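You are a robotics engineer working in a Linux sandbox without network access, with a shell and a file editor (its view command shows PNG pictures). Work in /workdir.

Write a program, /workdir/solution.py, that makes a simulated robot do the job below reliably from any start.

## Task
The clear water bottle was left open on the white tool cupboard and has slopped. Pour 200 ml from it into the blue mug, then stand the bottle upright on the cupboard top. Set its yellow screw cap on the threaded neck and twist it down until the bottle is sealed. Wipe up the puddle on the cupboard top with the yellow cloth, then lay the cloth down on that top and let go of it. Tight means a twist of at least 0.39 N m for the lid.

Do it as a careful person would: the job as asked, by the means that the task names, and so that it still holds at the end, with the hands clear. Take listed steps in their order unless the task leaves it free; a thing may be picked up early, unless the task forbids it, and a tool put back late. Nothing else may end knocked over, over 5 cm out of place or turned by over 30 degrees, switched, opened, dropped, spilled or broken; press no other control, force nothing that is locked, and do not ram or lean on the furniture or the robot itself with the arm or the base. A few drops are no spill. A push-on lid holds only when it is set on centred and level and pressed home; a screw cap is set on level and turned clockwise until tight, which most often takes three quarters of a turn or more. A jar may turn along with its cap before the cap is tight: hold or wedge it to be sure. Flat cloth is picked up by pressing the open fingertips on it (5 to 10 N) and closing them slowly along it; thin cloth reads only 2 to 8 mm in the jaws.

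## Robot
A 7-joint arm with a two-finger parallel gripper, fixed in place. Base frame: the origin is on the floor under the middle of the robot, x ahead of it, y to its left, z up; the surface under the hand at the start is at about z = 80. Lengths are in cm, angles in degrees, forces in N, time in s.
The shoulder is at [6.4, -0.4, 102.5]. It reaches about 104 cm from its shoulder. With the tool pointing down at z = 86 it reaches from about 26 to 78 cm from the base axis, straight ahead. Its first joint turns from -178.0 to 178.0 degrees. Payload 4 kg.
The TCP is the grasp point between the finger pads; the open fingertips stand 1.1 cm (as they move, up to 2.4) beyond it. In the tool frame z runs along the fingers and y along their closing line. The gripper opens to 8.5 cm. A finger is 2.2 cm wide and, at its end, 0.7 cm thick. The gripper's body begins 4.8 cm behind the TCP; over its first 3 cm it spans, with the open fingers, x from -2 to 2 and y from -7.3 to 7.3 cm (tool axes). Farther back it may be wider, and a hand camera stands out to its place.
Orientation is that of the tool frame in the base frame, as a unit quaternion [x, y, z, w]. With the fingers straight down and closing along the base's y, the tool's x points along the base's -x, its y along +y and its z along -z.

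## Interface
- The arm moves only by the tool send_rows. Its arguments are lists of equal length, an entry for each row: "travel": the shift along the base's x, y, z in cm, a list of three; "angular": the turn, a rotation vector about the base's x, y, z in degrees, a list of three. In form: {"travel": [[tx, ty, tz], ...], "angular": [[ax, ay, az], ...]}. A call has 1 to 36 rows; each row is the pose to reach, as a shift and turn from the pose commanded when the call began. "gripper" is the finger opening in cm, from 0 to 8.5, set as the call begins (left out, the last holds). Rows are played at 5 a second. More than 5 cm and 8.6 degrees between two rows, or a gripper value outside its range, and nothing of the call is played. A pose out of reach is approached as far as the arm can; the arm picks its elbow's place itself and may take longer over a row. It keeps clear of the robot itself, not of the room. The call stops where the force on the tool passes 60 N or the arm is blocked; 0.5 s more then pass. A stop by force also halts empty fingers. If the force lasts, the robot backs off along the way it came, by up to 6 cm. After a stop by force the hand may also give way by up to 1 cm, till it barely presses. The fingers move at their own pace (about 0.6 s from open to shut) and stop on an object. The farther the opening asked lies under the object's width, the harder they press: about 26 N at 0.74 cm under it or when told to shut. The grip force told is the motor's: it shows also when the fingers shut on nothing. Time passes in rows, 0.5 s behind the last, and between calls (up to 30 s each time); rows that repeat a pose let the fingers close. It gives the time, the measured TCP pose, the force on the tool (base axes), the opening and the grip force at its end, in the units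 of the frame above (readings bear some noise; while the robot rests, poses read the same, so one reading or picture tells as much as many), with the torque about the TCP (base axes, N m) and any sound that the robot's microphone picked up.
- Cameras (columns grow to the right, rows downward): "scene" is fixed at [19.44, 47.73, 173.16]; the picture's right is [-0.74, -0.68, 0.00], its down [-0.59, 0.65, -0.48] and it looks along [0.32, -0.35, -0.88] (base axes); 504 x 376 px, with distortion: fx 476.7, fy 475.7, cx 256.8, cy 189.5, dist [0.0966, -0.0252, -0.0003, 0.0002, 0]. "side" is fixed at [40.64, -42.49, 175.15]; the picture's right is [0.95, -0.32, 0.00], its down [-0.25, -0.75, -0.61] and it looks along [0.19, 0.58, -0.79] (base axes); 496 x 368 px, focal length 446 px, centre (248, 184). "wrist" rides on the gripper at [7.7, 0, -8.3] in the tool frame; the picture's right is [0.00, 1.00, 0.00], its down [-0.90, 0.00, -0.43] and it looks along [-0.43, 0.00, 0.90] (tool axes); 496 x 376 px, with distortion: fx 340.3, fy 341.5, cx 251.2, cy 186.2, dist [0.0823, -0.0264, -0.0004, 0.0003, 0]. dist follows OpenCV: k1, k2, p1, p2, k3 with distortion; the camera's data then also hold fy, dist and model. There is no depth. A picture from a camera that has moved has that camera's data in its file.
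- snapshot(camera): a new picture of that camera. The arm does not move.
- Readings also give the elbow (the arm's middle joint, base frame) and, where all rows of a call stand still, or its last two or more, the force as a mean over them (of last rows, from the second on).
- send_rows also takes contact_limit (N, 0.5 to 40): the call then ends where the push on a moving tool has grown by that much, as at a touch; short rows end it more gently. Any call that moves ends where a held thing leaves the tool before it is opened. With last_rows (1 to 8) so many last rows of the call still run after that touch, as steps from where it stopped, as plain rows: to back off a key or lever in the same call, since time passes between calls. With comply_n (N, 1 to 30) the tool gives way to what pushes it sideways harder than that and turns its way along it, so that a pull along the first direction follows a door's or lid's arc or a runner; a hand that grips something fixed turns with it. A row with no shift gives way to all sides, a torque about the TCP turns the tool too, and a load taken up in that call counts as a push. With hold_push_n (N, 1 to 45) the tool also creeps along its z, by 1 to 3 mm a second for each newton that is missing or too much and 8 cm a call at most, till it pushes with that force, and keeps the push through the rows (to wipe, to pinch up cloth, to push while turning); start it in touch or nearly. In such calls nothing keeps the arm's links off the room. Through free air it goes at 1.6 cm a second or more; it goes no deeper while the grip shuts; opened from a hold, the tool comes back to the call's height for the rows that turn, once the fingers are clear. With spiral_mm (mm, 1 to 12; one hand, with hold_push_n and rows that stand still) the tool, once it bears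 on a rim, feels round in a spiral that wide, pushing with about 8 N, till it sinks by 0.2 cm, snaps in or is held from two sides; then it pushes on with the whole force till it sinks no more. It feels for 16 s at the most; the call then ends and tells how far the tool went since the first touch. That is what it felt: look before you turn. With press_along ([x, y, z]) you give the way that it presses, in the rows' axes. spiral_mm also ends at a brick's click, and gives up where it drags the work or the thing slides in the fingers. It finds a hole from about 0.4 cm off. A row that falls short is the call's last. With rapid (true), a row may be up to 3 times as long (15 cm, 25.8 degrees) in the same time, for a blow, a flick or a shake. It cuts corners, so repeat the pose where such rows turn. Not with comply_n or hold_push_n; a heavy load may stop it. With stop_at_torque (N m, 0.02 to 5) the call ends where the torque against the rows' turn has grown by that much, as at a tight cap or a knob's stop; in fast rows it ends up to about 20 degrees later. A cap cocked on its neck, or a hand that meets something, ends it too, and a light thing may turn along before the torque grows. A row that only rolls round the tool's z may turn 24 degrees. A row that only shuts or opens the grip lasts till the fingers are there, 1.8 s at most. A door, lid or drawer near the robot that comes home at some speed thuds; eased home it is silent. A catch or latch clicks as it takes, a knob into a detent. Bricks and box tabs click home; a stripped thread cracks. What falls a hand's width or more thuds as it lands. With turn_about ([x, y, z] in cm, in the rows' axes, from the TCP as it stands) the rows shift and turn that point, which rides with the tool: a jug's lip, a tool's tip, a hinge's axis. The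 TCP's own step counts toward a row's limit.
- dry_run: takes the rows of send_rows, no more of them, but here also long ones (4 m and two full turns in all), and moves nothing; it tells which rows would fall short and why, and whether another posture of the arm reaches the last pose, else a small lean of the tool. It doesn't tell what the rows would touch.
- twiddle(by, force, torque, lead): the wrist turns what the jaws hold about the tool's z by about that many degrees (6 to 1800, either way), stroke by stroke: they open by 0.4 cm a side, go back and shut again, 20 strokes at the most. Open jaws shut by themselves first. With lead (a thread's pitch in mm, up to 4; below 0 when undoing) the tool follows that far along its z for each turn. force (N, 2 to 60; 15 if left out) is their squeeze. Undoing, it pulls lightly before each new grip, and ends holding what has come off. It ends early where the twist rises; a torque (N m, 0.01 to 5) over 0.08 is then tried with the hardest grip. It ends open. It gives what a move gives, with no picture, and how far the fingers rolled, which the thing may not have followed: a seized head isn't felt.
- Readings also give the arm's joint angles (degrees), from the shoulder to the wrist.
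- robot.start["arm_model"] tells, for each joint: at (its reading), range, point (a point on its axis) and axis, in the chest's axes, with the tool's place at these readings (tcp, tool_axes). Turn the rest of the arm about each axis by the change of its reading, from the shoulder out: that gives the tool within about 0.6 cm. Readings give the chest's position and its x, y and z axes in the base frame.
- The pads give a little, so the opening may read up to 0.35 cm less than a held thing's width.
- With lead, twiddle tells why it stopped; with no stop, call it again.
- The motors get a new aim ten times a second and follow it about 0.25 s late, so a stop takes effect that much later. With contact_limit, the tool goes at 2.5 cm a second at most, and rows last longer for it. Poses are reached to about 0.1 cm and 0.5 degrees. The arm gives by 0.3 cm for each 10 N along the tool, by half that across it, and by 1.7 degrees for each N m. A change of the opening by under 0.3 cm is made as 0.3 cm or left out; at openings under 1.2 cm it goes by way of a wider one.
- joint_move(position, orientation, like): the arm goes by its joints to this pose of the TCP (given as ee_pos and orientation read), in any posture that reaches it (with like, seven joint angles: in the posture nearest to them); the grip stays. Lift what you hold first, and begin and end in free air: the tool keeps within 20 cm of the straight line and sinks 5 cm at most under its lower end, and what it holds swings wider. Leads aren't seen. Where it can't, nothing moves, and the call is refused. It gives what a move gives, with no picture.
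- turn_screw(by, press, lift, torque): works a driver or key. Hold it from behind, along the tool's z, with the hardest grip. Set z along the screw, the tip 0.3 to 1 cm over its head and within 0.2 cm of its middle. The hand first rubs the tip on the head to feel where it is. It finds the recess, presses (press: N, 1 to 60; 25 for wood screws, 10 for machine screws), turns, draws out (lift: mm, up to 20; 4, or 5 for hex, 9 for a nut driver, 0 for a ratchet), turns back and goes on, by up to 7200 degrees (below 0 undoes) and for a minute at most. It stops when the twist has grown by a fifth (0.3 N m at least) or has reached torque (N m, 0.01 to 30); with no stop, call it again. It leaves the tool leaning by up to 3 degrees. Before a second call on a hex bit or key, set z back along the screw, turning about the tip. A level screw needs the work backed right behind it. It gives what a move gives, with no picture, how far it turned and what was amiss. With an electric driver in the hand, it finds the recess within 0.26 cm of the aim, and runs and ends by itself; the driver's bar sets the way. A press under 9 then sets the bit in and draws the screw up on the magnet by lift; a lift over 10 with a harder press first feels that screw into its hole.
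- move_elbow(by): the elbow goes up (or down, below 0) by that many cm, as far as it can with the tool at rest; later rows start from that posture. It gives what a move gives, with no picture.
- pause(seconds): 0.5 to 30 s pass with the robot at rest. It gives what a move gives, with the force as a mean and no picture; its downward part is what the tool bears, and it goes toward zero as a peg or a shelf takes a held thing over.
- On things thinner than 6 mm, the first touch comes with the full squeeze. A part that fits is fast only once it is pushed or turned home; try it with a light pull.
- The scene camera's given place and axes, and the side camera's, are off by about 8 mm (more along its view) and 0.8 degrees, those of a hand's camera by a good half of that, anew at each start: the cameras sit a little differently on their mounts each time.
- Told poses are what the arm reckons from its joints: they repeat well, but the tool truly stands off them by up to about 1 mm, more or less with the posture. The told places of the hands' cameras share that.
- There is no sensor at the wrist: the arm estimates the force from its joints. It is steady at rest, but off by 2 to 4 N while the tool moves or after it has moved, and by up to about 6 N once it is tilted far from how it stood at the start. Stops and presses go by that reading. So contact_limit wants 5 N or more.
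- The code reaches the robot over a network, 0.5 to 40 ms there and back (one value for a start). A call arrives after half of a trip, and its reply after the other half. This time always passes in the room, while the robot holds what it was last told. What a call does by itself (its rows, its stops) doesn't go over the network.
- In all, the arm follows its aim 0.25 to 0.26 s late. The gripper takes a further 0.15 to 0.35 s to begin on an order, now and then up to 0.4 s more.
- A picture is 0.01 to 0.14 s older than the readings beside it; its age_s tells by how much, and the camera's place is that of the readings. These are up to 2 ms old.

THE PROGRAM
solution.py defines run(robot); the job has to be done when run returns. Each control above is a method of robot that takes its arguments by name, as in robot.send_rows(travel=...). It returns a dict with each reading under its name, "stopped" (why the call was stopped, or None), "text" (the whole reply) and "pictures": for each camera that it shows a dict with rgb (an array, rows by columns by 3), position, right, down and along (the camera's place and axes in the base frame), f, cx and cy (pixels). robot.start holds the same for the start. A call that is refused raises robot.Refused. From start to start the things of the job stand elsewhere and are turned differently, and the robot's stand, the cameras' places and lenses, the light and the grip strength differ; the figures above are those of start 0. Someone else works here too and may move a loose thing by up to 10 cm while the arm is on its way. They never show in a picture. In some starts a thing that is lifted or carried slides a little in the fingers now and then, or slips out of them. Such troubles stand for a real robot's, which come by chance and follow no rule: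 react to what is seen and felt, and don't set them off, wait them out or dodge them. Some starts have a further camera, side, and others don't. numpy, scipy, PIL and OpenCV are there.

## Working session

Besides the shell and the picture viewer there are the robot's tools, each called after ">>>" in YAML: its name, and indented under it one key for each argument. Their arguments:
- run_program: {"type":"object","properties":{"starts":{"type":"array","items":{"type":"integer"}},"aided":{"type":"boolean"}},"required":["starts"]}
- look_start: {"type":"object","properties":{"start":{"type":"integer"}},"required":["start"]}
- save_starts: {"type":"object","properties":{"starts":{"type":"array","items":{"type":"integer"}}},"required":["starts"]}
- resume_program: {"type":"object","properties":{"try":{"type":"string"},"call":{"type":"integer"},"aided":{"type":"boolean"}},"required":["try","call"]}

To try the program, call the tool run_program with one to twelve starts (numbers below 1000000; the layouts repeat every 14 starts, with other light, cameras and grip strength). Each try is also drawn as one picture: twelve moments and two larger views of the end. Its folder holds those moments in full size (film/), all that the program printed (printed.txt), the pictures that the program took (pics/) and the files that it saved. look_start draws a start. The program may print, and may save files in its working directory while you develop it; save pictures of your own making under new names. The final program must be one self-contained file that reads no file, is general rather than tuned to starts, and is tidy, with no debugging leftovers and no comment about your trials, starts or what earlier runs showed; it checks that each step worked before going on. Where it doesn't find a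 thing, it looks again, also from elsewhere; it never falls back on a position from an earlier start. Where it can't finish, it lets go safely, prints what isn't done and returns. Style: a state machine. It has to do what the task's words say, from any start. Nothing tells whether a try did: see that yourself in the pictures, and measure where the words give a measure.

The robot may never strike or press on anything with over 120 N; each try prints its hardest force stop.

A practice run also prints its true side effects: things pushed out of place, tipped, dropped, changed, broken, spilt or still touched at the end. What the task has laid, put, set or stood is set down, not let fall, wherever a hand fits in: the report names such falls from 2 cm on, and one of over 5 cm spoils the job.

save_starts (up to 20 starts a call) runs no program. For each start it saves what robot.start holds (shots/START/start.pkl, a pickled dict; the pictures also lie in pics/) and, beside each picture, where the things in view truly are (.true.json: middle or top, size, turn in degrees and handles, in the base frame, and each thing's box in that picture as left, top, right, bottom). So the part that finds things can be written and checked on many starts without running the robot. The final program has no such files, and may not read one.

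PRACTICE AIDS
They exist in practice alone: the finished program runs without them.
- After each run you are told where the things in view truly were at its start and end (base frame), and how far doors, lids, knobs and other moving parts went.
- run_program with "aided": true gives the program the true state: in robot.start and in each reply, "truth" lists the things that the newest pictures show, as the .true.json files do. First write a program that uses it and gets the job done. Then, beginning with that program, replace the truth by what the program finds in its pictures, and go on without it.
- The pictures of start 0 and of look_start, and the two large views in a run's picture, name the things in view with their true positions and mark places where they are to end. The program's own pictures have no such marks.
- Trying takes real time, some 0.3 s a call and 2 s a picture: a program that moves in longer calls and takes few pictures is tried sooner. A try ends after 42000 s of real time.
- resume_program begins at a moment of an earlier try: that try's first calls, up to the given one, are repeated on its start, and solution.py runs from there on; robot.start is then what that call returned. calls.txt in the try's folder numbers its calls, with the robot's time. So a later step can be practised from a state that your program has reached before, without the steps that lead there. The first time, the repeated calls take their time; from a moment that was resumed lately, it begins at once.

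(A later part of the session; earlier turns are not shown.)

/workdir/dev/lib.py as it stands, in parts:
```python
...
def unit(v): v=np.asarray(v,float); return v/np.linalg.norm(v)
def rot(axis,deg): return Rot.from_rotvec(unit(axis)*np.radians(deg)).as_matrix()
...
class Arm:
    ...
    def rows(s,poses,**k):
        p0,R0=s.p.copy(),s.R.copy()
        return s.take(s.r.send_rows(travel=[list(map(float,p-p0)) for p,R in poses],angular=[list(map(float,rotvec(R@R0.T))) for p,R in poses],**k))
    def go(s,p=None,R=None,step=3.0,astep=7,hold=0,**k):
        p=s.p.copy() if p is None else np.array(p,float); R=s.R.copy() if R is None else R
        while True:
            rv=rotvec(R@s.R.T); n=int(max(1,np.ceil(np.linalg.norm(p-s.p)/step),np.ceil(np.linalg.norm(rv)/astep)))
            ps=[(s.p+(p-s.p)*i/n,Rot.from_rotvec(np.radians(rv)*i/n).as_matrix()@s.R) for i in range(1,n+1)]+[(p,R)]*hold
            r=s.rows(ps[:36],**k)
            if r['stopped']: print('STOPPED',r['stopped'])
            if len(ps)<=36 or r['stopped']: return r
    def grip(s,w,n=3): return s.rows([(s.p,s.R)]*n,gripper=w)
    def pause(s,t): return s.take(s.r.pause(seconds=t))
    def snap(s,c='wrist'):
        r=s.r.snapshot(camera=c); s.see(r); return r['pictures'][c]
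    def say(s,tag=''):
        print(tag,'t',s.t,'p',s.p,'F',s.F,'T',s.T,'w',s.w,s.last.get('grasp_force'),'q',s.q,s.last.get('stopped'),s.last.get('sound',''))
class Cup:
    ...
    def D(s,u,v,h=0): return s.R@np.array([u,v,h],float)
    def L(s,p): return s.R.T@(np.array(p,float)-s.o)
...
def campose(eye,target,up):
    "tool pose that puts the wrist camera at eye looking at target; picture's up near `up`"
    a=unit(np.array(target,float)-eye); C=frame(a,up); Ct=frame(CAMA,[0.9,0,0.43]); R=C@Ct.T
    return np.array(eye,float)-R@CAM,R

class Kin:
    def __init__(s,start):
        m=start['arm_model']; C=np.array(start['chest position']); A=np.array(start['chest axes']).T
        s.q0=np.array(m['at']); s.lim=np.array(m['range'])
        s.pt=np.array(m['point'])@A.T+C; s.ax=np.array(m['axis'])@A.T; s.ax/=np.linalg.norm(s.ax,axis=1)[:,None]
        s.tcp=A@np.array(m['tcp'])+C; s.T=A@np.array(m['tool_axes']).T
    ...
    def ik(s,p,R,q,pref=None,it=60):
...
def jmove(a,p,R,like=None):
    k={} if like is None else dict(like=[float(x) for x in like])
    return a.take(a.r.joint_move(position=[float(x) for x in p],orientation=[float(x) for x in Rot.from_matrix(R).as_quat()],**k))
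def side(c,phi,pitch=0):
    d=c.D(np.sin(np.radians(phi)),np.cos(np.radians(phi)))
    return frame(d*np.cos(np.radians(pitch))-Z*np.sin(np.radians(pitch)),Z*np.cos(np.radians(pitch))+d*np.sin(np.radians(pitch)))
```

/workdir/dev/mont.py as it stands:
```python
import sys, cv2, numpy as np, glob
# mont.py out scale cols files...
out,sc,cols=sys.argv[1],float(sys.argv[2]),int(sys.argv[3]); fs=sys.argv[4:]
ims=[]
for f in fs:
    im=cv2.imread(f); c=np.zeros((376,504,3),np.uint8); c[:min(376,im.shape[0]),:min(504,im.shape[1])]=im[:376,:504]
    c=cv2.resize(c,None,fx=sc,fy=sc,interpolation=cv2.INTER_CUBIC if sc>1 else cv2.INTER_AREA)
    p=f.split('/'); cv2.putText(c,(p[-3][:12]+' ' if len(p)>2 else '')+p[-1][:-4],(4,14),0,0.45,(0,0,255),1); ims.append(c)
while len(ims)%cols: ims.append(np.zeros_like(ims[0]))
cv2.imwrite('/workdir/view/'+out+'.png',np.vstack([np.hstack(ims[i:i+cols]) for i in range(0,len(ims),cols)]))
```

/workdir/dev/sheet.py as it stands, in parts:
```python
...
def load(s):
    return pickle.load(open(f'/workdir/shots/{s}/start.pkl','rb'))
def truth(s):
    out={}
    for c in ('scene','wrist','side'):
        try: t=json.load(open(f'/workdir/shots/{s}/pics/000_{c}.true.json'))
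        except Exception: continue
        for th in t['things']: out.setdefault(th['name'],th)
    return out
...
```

View /workdir/view/a.png

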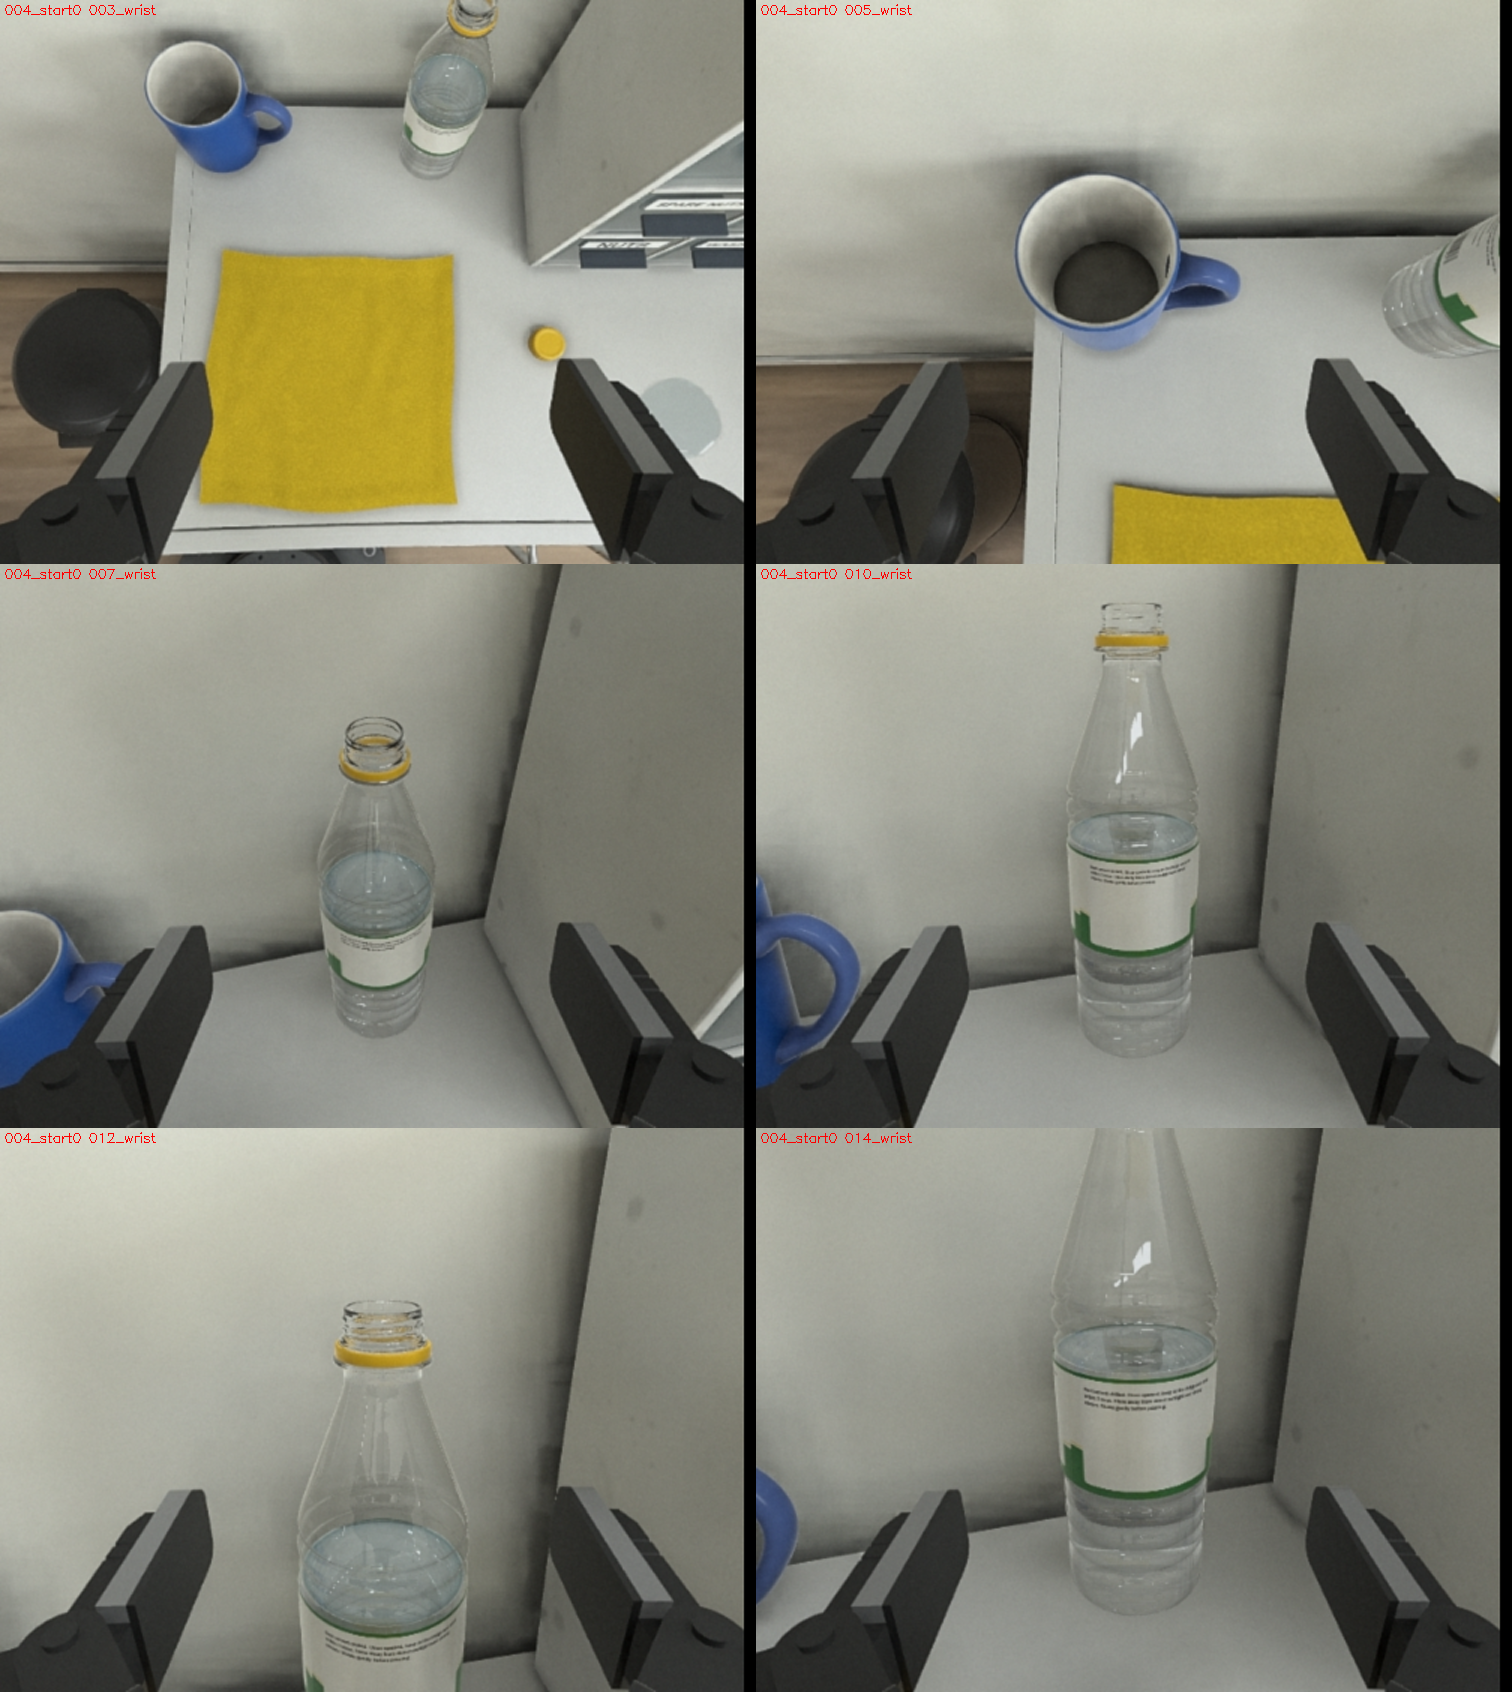

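View /workdir/view/b.png

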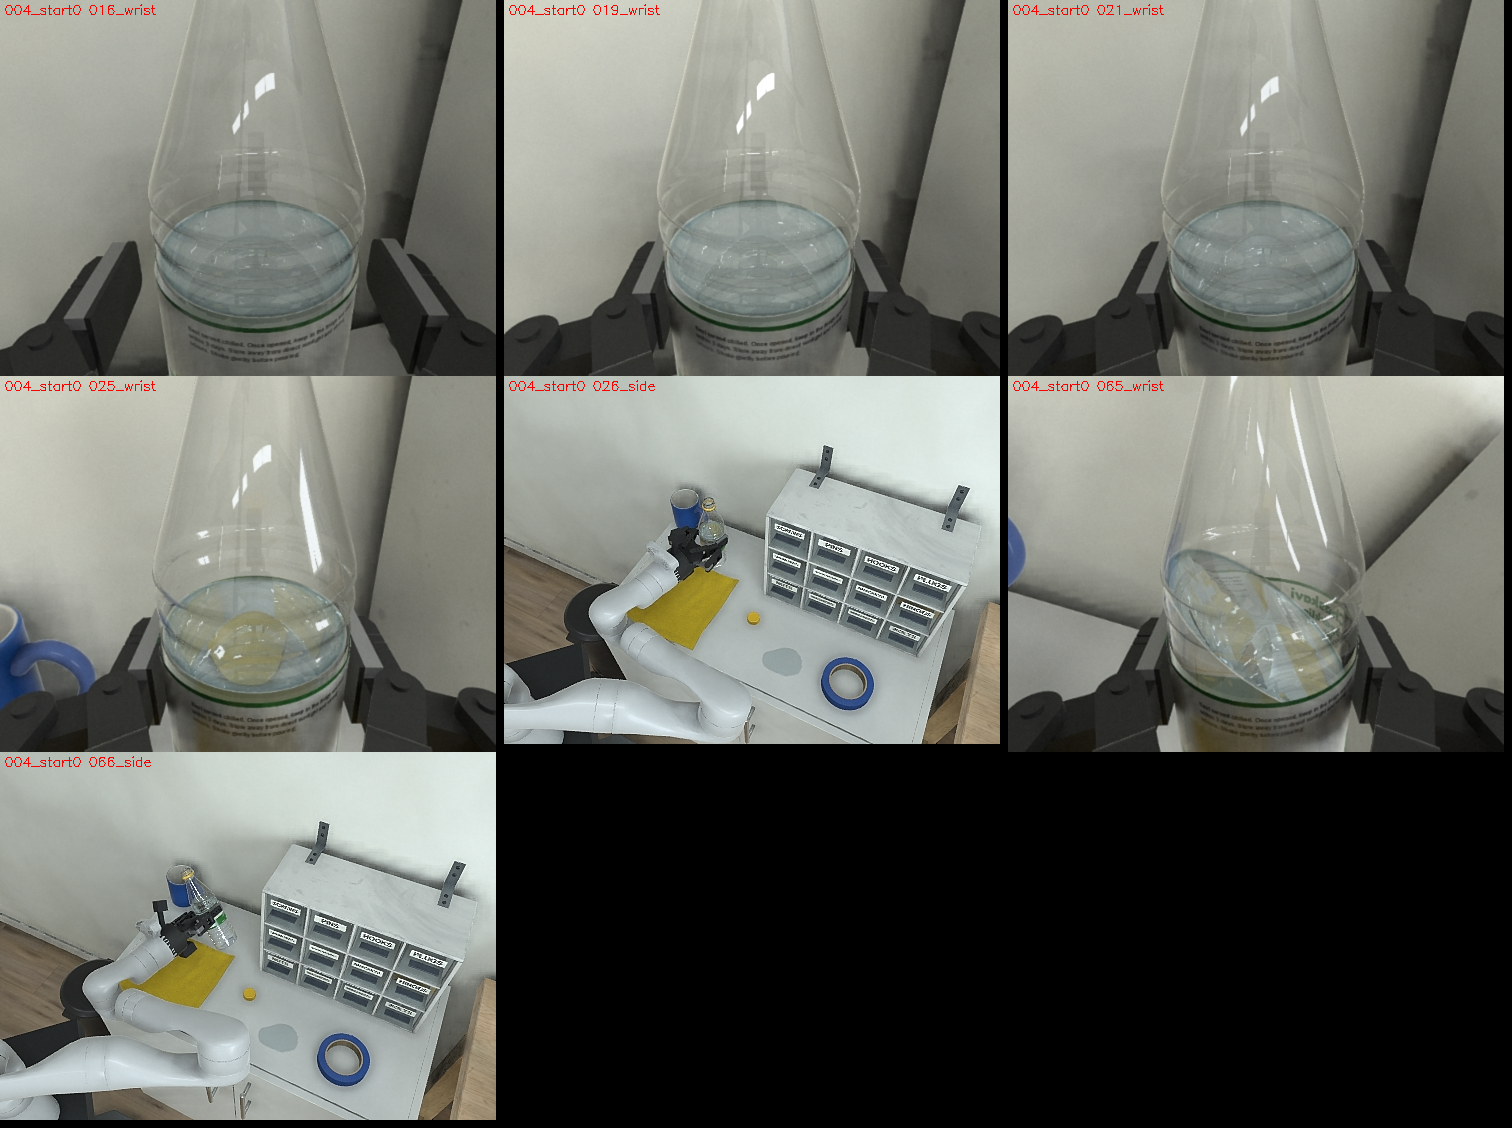

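```bash
cd /workdir; cat >> dev/lib.py <<'E'

class Cam:
    def __init__(s,d):
        s.rgb=d.get('rgb'); s.p=np.array(d['position'],float); s.R=np.column_stack([d['right'],d['down'],d['along']]).astype(float)
        s.K=np.array([[d['f'],0,d['cx']],[0,d.get('fy',d['f']),d['cy']],[0,0,1.]]); s.D=np.array(d.get('dist',[0]*5),float)
    def proj(s,P):
        P=np.asarray(P,float); X=(P.reshape(-1,3)-s.p)@s.R; x=X[:,:2]/X[:,2:]; r2=(x**2).sum(1,keepdims=True); k1,k2,p1,p2,k3=s.D
        y=x*(1+k1*r2+k2*r2**2+k3*r2**3); xy=x[:,0]*x[:,1]
        y[:,0]+=2*p1*xy+p2*(r2[:,0]+2*x[:,0]**2); y[:,1]+=p1*(r2[:,0]+2*x[:,1]**2)+2*p2*xy
        return (y*[s.K[0,0],s.K[1,1]]+s.K[:2,2]).reshape(P.shape[:-1]+(2,))
    def rays(s,uv):
        x=cv2.undistortPoints(np.asarray(uv,float).reshape(-1,1,2),s.K,s.D).reshape(-1,2)
        d=np.c_[x,np.ones(len(x))]@s.R.T; return d/np.linalg.norm(d,axis=1)[:,None]
    def onz(s,uv,z):
        d=s.rays(uv); return s.p+d*((z-s.p[2])/d[:,2:])
def loadpic(f):
    f=f.replace('.png',''); d=json.load(open(f+'.json')); d['rgb']=cv2.imread(f+'.png')[...,::-1].copy(); return Cam(d)
def circle(c,r,n=72):
    t=np.linspace(0,2*np.pi,n,endpoint=False); return np.array(c,float)+r*np.c_[np.cos(t),np.sin(t),0*t]
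def zoom(cam,box,sc,curves=(),grid=False):
    x0,y0,x1,y1=box; im=cv2.resize(cam.rgb[y0:y1,x0:x1],None,fx=sc,fy=sc,interpolation=cv2.INTER_CUBIC).copy()
    for P,col in curves:
        for u,v in (cam.proj(P) if np.shape(P)[-1]==3 else P):
            cv2.circle(im,(int(round((u-x0+.5)*sc-.5)),int(round((v-y0+.5)*sc-.5))),1,col,-1)
    if grid:
        for x in range((x0//10+1)*10,x1,10): cv2.line(im,(int((x-x0+.5)*sc),0),(int((x-x0+.5)*sc),8),(255,0,0)); cv2.putText(im,str(x),(int((x-x0)*sc)-10,20),0,0.35,(255,0,0))
        for y in range((y0//10+1)*10,y1,10): cv2.line(im,(0,int((y-y0+.5)*sc)),(8,int((y-y0+.5)*sc)),(255,0,0)); cv2.putText(im,str(y),(10,int((y-y0+.5)*sc)+4),0,0.35,(255,0,0))
    return im
def save(name,*ims):
    h=max(i.shape[0] for i in ims); cv2.imwrite('/workdir/view/'+name+'.png',np.hstack([np.pad(i,((0,h-i.shape[0]),(0,4),(0,0))) for i in ims])[...,::-1])
E
cat > dev/m1.py <<'E'
from lib import *
d='/workdir/runs/004_start0/pics/'
a=loadpic(d+'010_wrist'); b=loadpic(d+'012_wrist'); m=loadpic(d+'005_wrist')
save('a',zoom(a,(190,15,315,340),4,grid=True),zoom(b,(185,100,325,376),4.7,grid=True))
save('b',zoom(m,(160,105,335,245),6,grid=True))
E
cd dev; python3 m1.py
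```

```text
(no output)
```

View /workdir/view/a.png

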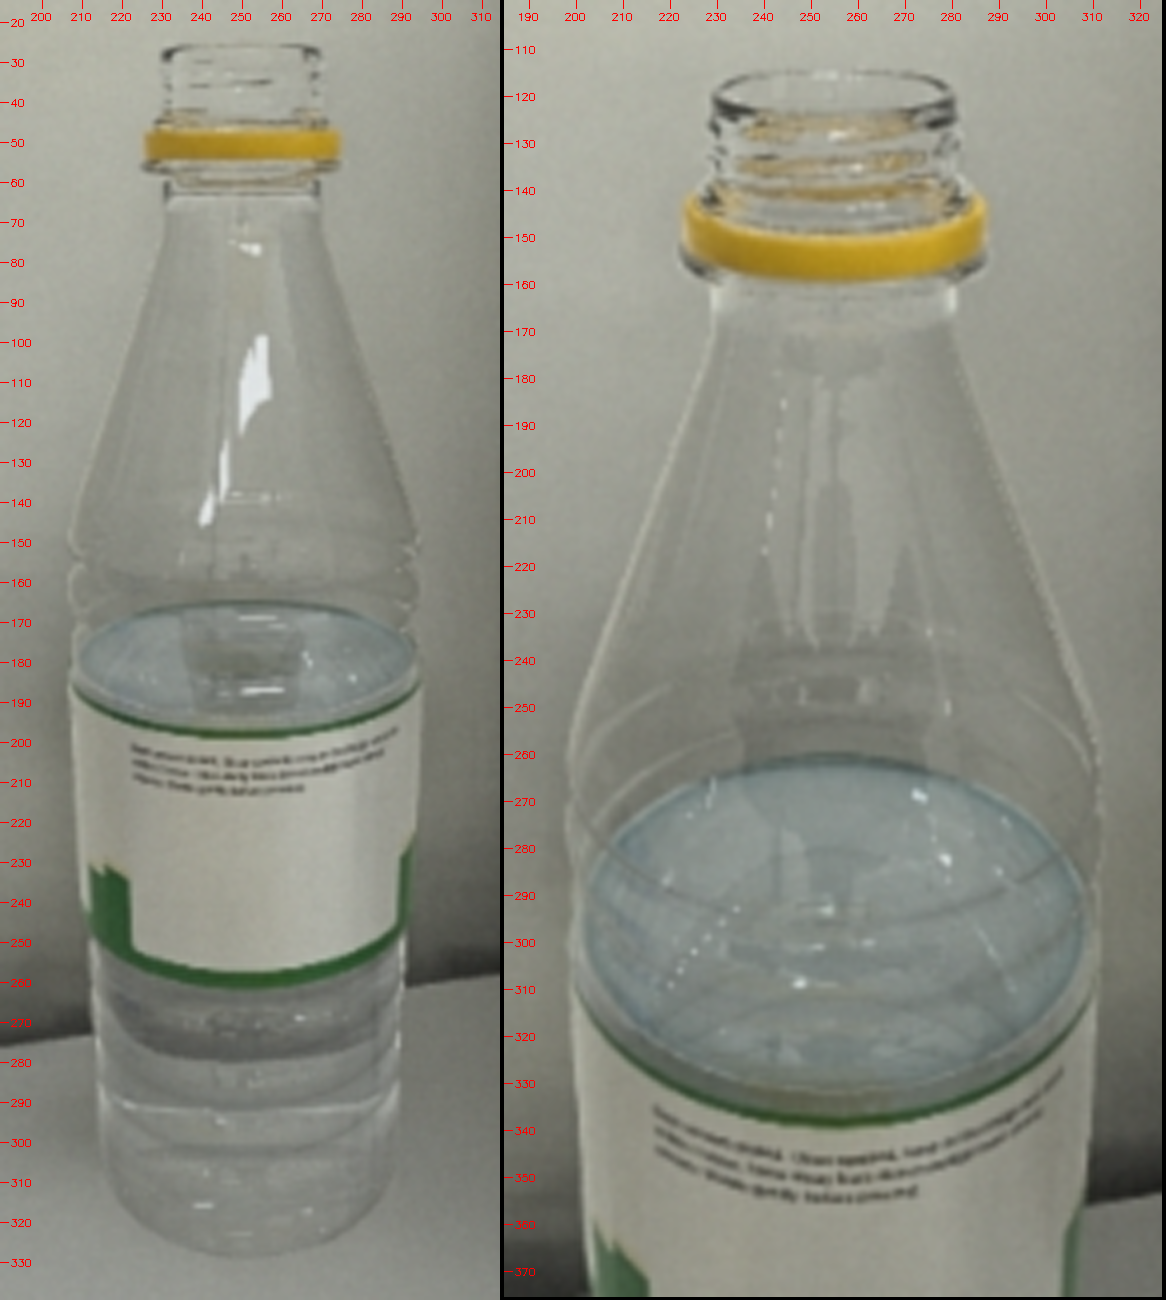

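View /workdir/view/b.png

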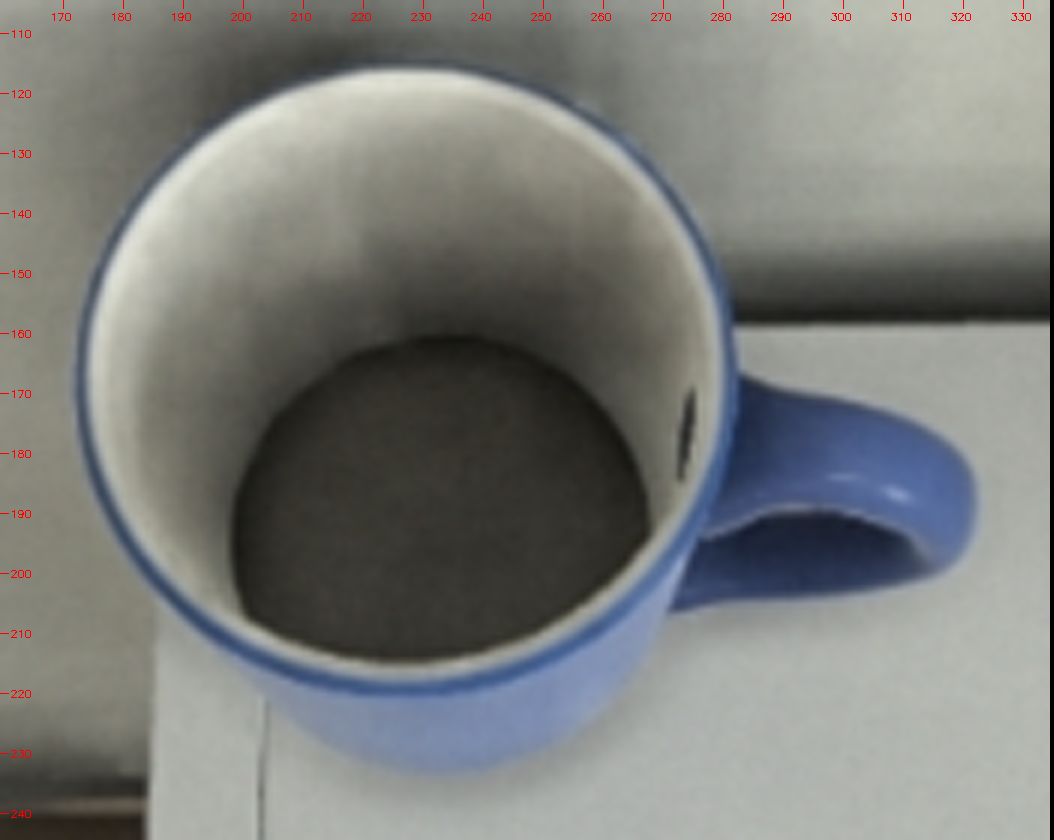

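```bash
cd /workdir; cat > dev/m1.py <<'E'
from lib import *
from scipy.optimize import least_squares
d='/workdir/runs/004_start0/pics/'
a=loadpic(d+'010_wrist'); b=loadpic(d+'012_wrist'); m=loadpic(d+'005_wrist')
c=Cup({'top':[64.8,11,80],'yaw':-45})
def fitc(P):
    A=np.c_[2*P[:,:2],np.ones(len(P))]; x=np.linalg.lstsq(A,(P[:,:2]**2).sum(1),rcond=None)[0]; return x[:2],np.sqrt(x[2]+x[0]**2+x[1]**2)
P=m.onz([(172,167),(227,114.3),(282.5,168),(226,220.3),(186,201),(189,131)],89.4); print('rim',fitc(P)); C=fitc(P)[0]
for z in (80.4,80.6,80.8,81): print(z,fitc(m.onz([(198,195),(235,160.3),(268,191),(207,172),(260,171)],z)))
for r in (3.3,3.4,3.5):
  for uv in [(275.2,169),(273.3,184)]:
    dr=m.rays([uv])[0]; ts=np.linspace(15,40,5000); X=m.p+ts[:,None]*dr; i=np.argmax((np.linalg.norm(X[:,:2]-C,axis=1)>r)&(X[:,2]<89.4)); print(r,X[i])
# bottle
B=np.array([65.1,31.9])
def prof(cam,l,r):
    dl,dr=cam.rays([l,r]); out=[]
    for dd in (dl,dr):
        t=np.dot(B-cam.p[:2],dd[:2])/np.dot(dd[:2],dd[:2]); out.append(cam.p+t*dd)
    return round((out[0][2]+out[1][2])/2-80,2),round(np.linalg.norm(out[0]-out[1])/2,2),((out[0]+out[1])/2)[:2]
for l,r in [((230,27),(270,27)),((225.5,47),(274.5,47)),((225.5,54),(274.5,54)),((230.5,62),(269.5,62)),((230,74),(270,74)),((222,100),(279,100)),((213,130),(289,130)),((207,150),(294.5,150)),((207,163),(295,163)),((209.8,180),(293.5,180)),((207,185),(295,185)),((211,246),(291.5,246)),((215,305),(289,305))]: print(prof(a,l,r))
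print()
for l,r in [((229,120),(281.5,120)),((223,144),(288,144)),((222.5,151),(288,151)),((229,164),(281.5,164)),((228.5,176),(282,176)),((211,220),(299,220)),((198,262),(312,262)),((202,297),(308.5,297)),((199,306),(311,306))]: print(prof(b,l,r))
s=loadpic(d+'003_wrist')
for nm,uv in dict(cabfront=(353,177),cabback=(349,72),backl=(122,70),frontl=(108,369),frontr=(370,366)).items(): print(nm,c.L(s.onz([uv],80)[0]))
E
cd dev; python3 m1.py
```

```text
rim (array([51.43, 47.51]), np.float64(3.808198036061875))
80.4 (array([51.49, 47.67]), np.float64(3.3372102546403397))
80.6 (array([51.47, 47.63]), np.float64(3.3160148894155537))
80.8 (array([51.44, 47.59]), np.float64(3.2948195241909985))
81 (array([51.41, 47.54]), np.float64(3.2736241589662622))
3.3 [53.61 45.03 89.21]
3.3 [52.7  44.35 89.4 ]
3.4 [53.98 45.26 87.88]
3.4 [52.7  44.35 89.4 ]
3.5 [54.24 45.42 86.95]
3.5 [53.98 45.11 84.05]
(np.float64(21.04), np.float64(1.18), array([65.03, 31.89]))
(np.float64(19.98), np.float64(1.48), array([65.  , 31.87]))
(np.float64(19.59), np.float64(1.49), array([65.  , 31.87]))
(np.float64(19.15), np.float64(1.2), array([65.03, 31.89]))
(np.float64(18.46), np.float64(1.24), array([65.03, 31.89]))
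(np.float64(16.91), np.float64(1.82), array([64.98, 31.82]))
(np.float64(15.02), np.float64(2.5), array([64.88, 31.72]))
(np.float64(13.7), np.float64(2.93), array([64.78, 31.68]))
(np.float64(12.8), np.float64(2.99), array([64.78, 31.66]))
(np.float64(11.56), np.float64(2.9), array([64.82, 31.63]))
(np.float64(11.21), np.float64(3.06), array([64.76, 31.65]))
(np.float64(6.32), np.float64(3.01), array([64.78, 31.64]))
(np.float64(0.9), np.float64(2.96), array([64.82, 31.59]))

(np.float64(21.26), np.float64(1.16), array([65.07, 31.78]))
(np.float64(20.19), np.float64(1.47), array([65.03, 31.74]))
(np.float64(19.87), np.float64(1.49), array([65.03, 31.74]))
(np.float64(19.23), np.float64(1.22), array([65.07, 31.77]))
(np.float64(18.65), np.float64(1.26), array([65.07, 31.76]))
(np.float64(16.45), np.float64(2.15), array([64.9 , 31.65]))
(np.float64(14.24), np.float64(2.86), array([64.69, 31.5 ]))
(np.float64(12.09), np.float64(2.79), array([64.73, 31.5 ]))
(np.float64(11.57), np.float64(2.95), array([64.67, 31.47]))
cabfront [-5.29  3.48  0.  ]
cabback [-5.06 20.01  0.  ]
backl [-39.44  19.46   0.  ]
frontl [-37.91 -21.33   0.  ]
frontr [ -4.83 -21.36   0.  ]
```

```bash
cd /workdir; cat >> dev/lib.py <<'E'

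PZ=[0.3,0.9,13.8,15.1,17,18.6,19.2,21.3]; PR=[2.5,2.95,2.95,2.48,1.78,1.2,1.1,1.08]
def held(th,head=0,PZ=PZ,PR=PR):
    z=np.linspace(PZ[0],PZ[-1],420); r=np.interp(z,PZ,PR); t=np.radians(th)
    lvl=PZ[-1]*np.cos(t)-PR[-1]*np.sin(t)+head
    x=np.clip((lvl-z*np.cos(t))/np.sin(t)/r,-1,1)
    return np.sum(r*r*(np.pi-np.arccos(x)+x*np.sqrt(1-x*x)))*(z[1]-z[0])
def upvol(h):
    z=np.linspace(PZ[0],h,400); return np.sum(np.pi*np.interp(z,PZ,PR)**2)*(z[1]-z[0])
E
cd dev; python3 -c "
from lib import *
print([(t,round(held(t))) for t in range(50,97,2)]); print([(h,round(upvol(h))) for h in (5,8,10,11,12,13,14,15,21.3)])"
cat > exp1.py <<'E'
from lib import *
def run(robot):
    a=Arm(robot); c=Cup(a.truth['tool cupboard top']); k=Kin(robot.start)
    B=np.array(a.truth['water bottle']['centre']); M=np.array(a.truth['mug']['centre']); H=np.array(a.truth['mug']['handles'][0])
    M=M-1.9*unit((H-M)*[1,1,0])
    b=c.L(B); m=c.L(M)
    p,R=campose(c.P(-22,-8,48),c.P(-20,2,0),c.D(0,1,0))
    q,e=k.ik(p,R,[30,20,0,90,0,50,0],0)
    jmove(a,p,R,q); a.say('j')
    R0=side(c,0,10); hg=9.5; p=B.copy(); p[2]=80+hg
    a.go(p-8*c.v+3*Z,R0); a.say('pre'); a.snap()
    a.go(p,step=1.5); a.say('at')
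    a.grip(5.3,5); a.say('grip'); a.snap()
    a.go(p+2*Z,step=1); a.say('lift')
    e=c.D(-np.cos(np.radians(15)),np.sin(np.radians(15))); n=np.cross(Z,e)
    def pose(th):
        Q=rot(n,th); t=np.radians(th)
        lip=M*[1,1,0]-e*np.interp(th,[0,60,90],[10,1.0,1.8])+Z*np.interp(th,[0,30,60,75,90],[103.3,101,95.5,92.8,92])
        return lip-Q@(Z*(21.3-hg)+e*1.1),Q@R0
    a.go(*pose(0),step=1.5); a.say('0')
    a.rows([pose(t) for t in np.arange(2,61,2)]); a.say('60'); a.snap(); a.snap('scene'); a.snap('side')
    th=60
    for t in (66,70,73,76,79,82,84):
        a.rows([pose(x) for x in np.linspace(th,t,4)[1:]]); th=t; a.say('th %d'%t)
        a.snap('side'); a.snap()
        for i in range(6): a.pause(0.5 if i<4 else 2); print('   ',a.t,a.F,a.T)
        a.snap('scene')
    a.rows([pose(t) for t in np.arange(81,-1,-3)]); a.say('up'); a.snap()
    a.go(p+2*Z,R0,step=1.5); a.go(p-0.3*Z,step=.3,contact_limit=5); a.say('down'); a.grip(8.5,5)
    a.go(p-8*c.v+3*Z); a.snap()
    def look(eye,tg,up=(0,0,1)):
        p,R=campose(c.P(*eye),c.P(*tg),c.D(*up)); a.go(p,R); a.say('look'); a.snap()
    look((b[0],b[1]-12,34),(b[0],b[1],10))
    look((m[0],m[1]-7,32),(m[0],m[1],5),(0,1,0))
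    look((m[0],m[1]-14,29),(m[0],m[1],7),(0,1,0))
E
```

```text
[(50, 442), (52, 441), (54, 441), (56, 440), (58, 439), (60, 438), (62, 436), (64, 432), (66, 428), (68, 422), (70, 414), (72, 405), (74, 392), (76, 376), (78, 353), (80, 321), (82, 283), (84, 241), (86, 198), (88, 155), (90, 114), (92, 76), (94, 43), (96, 20)]
[(5, 126), (8, 209), (10, 263), (11, 291), (12, 318), (13, 346), (14, 373), (15, 396), (21.3, 446)]
```

>>> run_program:
  starts: [0]
  aided: true

```text
start 0: the program ran to its end; ended at 115 s after 95 calls; force stops 0; side effects: none; picture: runs/005_start0/film.png
truly, at the start (base frame, cm): water bottle middle [65.1, 31.9, 90.6], turned 70.0 degrees; mug middle [52.3, 46.0, 84.7], turned -53.0 degrees; tool cupboard top top [64.8, 11.0, 80.0], turned -45.0 degrees; microfibre cloth middle [42.5, 23.0, 80.3], its own corners [[58.9, 22.7, 80.5], [43.4, 38.9, 80.3], [27.0, 23.4, 80.4], [42.4, 7.2, 80.3]], 100% lying open
truly, at the end (base frame, cm): water bottle middle [65.2, 32.0, 90.6], turned 69.0 degrees; mug middle [52.3, 46.0, 84.7], turned -53.0 degrees; tool cupboard top top [64.8, 11.0, 80.0], turned -45.0 degrees; microfibre cloth middle [42.5, 23.0, 80.3], its own corners [[58.9, 22.7, 80.5], [43.4, 38.9, 80.3], [27.0, 23.4, 80.4], [42.4, 7.2, 80.3]], 100% lying open; middle left parts cabinet drawer middle [72.5, 18.2, 93.7], slid to 0.0 (shut 0.0, open 12.5); top left parts cabinet drawer middle [72.5, 18.2, 103.4], slid to 0.0 (shut 0.0, open 12.5); lid middle [58.7, 10.6, 80.6], turned 135.0 degrees; bottom left parts cabinet drawer middle [72.5, 18.2, 84.0], slid to 0.0 (shut 0.0, open 12.5)
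truly, parts that move: top left parts cabinet drawer slides from 0 (shut) to 125 (open) mm: 0 at the start, 0 to 0 on the way, 0 at the end; middle left parts cabinet drawer slides from 0 (shut) to 125 (open) mm: 0 at the start, 0 to 0 on the way, 0 at the end; top second parts cabinet drawer slides from 0 (shut) to 125 (open) mm: 0 at the start, 0 to 0 on the way, 0 at the end; middle second parts cabinet drawer slides from 0 (shut) to 125 (open) mm: 0 at the start, 0 to 0 on the way, 0 at the end; bottom left parts cabinet drawer slides from 0 (shut) to 125 (open) mm: 0 at the start, 0 to 0 on the way, 0 at the end; bottom second parts cabinet drawer slides from 0 (shut) to 125 (open) mm: 0 at the start, 0 to 0 on the way, 0 at the end; middle third parts cabinet drawer slides from 0 (shut) to 125 (open) mm: 0 at the start, 0 to 0 on the way, 0 at the end; bottom third parts cabinet drawer slides from 0 (shut) to 125 (open) mm: 0 at the start, 0 to 0 on the way, 0 at the end
36 -0.15 -0.19]
    59.6 [ 2.19  2.82 -6.27] [ 0.37 -0.16 -0.19]
    62.2 [ 2.16  2.8  -6.25] [ 0.37 -0.15 -0.19]
    64.7 [ 2.17  2.79 -6.23] [ 0.35 -0.14 -0.2 ]
th 79 t 65.9 p [57.85 36.02 91.44] F [ 1.1  2.3 -6.3] T [ 0.33 -0.27 -0.3 ] w 5.81 14.4 q [  94.1   99.3   96.1  127.6 -158.2   60.8  149.1] None 
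    67.0 [ 1.08  2.3  -6.37] [ 0.33 -0.26 -0.3 ]
    68.1 [ 1.09  2.3  -6.38] [ 0.34 -0.28 -0.3 ]
    69.1 [ 1.09  2.29 -6.38] [ 0.33 -0.28 -0.31]
    70.1 [ 1.1   2.29 -6.38] [ 0.34 -0.26 -0.31]
    72.7 [ 1.12  2.27 -6.38] [ 0.32 -0.27 -0.29]
    75.2 [ 1.12  2.28 -6.36] [ 0.33 -0.24 -0.3 ]
th 82 t 76.4 p [57.88 35.93 91.88] F [ 2.9 -0.1 -5.1] T [ 0.3  -0.02  0.21] w 5.81 14.6 q [  94.1   99.7   97.4  127.5 -156.9   60.7  150.4] None 
    77.5 [ 2.94 -0.15 -5.16] [ 0.32 -0.03  0.21]
    78.5 [ 2.93 -0.17 -5.13] [ 0.3  -0.03  0.21]
    79.6 [ 2.94 -0.18 -5.09] [ 0.32 -0.02  0.22]
    80.6 [ 2.93 -0.18 -5.07] [ 0.31 -0.03  0.22]
    83.2 [ 2.93 -0.21 -5.06] [ 0.31 -0.04  0.24]
    85.7 [ 2.94 -0.21 -5.06] [ 0.31 -0.03  0.23]
th 84 t 86.9 p [57.78 35.81 92.14] F [ 1.7 -0.5 -4.5] T [ 0.3  -0.05  0.2 ] w 5.81 14.2 q [  94.6  100.5   98.1  127.7 -156.8   60.1  151. ] None 
    88.0 [ 1.69 -0.51 -4.44] [ 0.31 -0.04  0.17]
    89.0 [ 1.7  -0.53 -4.42] [ 0.3  -0.03  0.21]
    90.1 [ 1.69 -0.55 -4.37] [ 0.31 -0.03  0.19]
    91.1 [ 1.66 -0.54 -4.34] [ 0.3  -0.04  0.19]
    93.7 [ 1.65 -0.54 -4.28] [ 0.29 -0.03  0.19]
    96.2 [ 1.66 -0.56 -4.19] [ 0.3  -0.02  0.21]
up t 102.4 p [56.82 37.89 91.59] F [ 1.7  0.  -4.6] T [ 0.42 -0.12  0.28] w 5.81 13.5 q [  73.2   77.2   67.3  128.9 -171.    93.5  117.1] None 
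STOPPED stopped in row 8: the force on the tool changed by as much as was asked; the commanded pose now lies on the row's line, as far along as the tool got
down t 106.8 p [65.12 31.93 89.49] F [2.  2.5 1.1] T [0.01 0.01 0.15] w 5.81 13.4 q [  56.1   77.8   63.3  118.  -165.3   97.3  121.4] stopped in row 8: the force on the tool changed by as much as was asked; the commanded pose now lies on the row's line, as far along as the tool got 
look t 111.6 p [ 57.87  24.66 102.86] F [ 1.5  1.9 -0.1] T [-0.05  0.14 -0.01] w 8.52 0.1 q [ 66.8  39.1  85.3 116.9 -99.4  70.5 104.5] None 
look t 113.8 p [ 45.78  42.22 100.67] F [ 1.3  0.7 -2.7] T [ 0.29 -0.09  0.11] w 8.52 0.0 q [101.5  47.3  94.1 110.1 -84.8  57.3  65.4] None 
look t 115.1 p [43.44 39.69 98.11] F [ 1.1  1.1 -0.6] T [0.11 0.13 0.12] w 8.52 0.0 q [ 104.1   55.9   95.9  134.9 -123.9   65.3   98.6] None
```

```bash
cd /workdir; head -24 runs/005_start0/printed.txt; python3 dev/mont.py a 1 3 $(ls runs/005_start0/pics/*_wrist.png | tail -n +2 | sed -n '2p;3p;6p;8p;10p;11p;12p;13p;14p;15p');  python3 dev/mont.py b 1 3 $(ls runs/005_start0/pics/*side.png | tail -3) $(ls runs/005_start0/pics/*scene.png | tail -3)
```

```text
j t 5.6 p [ 43.13  19.76 116.78] F [-1.1  1.7 -4. ] T [ 0.08 -0.26 -0.2 ] w 8.52 0.1 q [ 19.3  -9.9   1.8 104.7 -18.3  51.6  35.4] None 
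pre t 9.3 p [59.45 26.24 92.45] F [1.2 2.3 0.7] T [0.02 0.02 0.03] w 8.52 0.0 q [  27.5   53.1   26.2  130.7 -144.8   92.2  163.3] None 
at t 11.1 p [65.06 31.98 89.47] F [ 1.1  1.6 -1.7] T [ 0.3  -0.16  0.02] w 8.52 0.0 q [  31.8   58.    23.1  117.2 -151.9   82.5  159.1] None 
grip t 13.1 p [65.1  31.88 89.55] F [ 1.78  1.66 -0.51] T [ 0.35 -0.26  0.01] w 5.81 14.1 q [  31.8   58.    23.1  117.3 -152.1   82.7  159.3] None 
lift t 14.1 p [65.02 31.98 91.39] F [ 3.4 -1.1 -5.9] T [ 0.55 -0.13  0.51] w 5.81 14.4 q [  32.2   55.1   23.8  117.9 -150.8   80.7  158.1] None 
0 t 16.0 p [56.78 37.91 91.59] F [ 3.4  1.2 -4.9] T [ 0.27 -0.09  0.29] w 5.81 13.5 q [  48.6   54.8   26.7  128.1 -164.5   85.   158.7] None 
60 t 22.7 p [57.1  37.33 90.49] F [ 1.1  3.4 -5.2] T [ 0.21 -0.1  -0.22] w 5.81 14.4 q [  91.3   90.4   87.2  128.4 -163.6   66.4  146.1] None 
th 66 t 23.9 p [57.32 36.78 90.66] F [ 1.9  2.3 -5.5] T [ 0.12 -0.07 -0.05] w 5.81 14.5 q [  92.3   91.7   89.3  128.1 -161.3   64.   148.2] None 
    25.1 [ 1.49  1.76 -5.61] [ 0.15 -0.09  0.  ]
    26.1 [ 1.48  1.76 -5.6 ] [ 0.15 -0.1  -0.01]
    27.1 [ 1.52  1.78 -5.6 ] [ 0.14 -0.09 -0.01]
    28.2 [ 1.54  1.79 -5.62] [ 0.16 -0.09 -0.01]
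    30.7 [ 1.55  1.81 -5.63] [ 0.16 -0.09 -0.02]
    33.2 [ 1.55  1.82 -5.61] [ 0.16 -0.09 -0.01]
th 70 t 34.4 p [57.55 36.52 90.68] F [ 1.3  1.8 -4.2] T [ 0.16  0.06 -0.01] w 5.81 14.5 q [  92.7   96.6   92.7  128.1 -161.1   64.3  145.9] None 
    35.5 [ 1.37  1.74 -4.16] [0.16 0.08 0.  ]
    36.6 [ 1.38  1.75 -4.16] [ 0.15  0.07 -0.01]
    37.6 [ 1.38  1.73 -4.17] [0.17 0.05 0.01]
    38.7 [ 1.39  1.71 -4.19] [0.15 0.07 0.  ]
    41.2 [ 1.41  1.72 -4.22] [0.16 0.06 0.  ]
    43.7 [ 1.44  1.67 -4.22] [0.17 0.06 0.01]
th 73 t 44.9 p [57.6  36.29 90.74] F [ 0.9  1.2 -3.8] T [0.18 0.1  0.01] w 5.81 14.9 q [  93.1   97.5   93.8  128.  -160.1   63.5  147.1] None 
    46.0 [ 0.88  1.14 -3.87] [0.17 0.1  0.02]
    47.1 [ 0.91  1.13 -3.85] [0.18 0.1  0.02]
```

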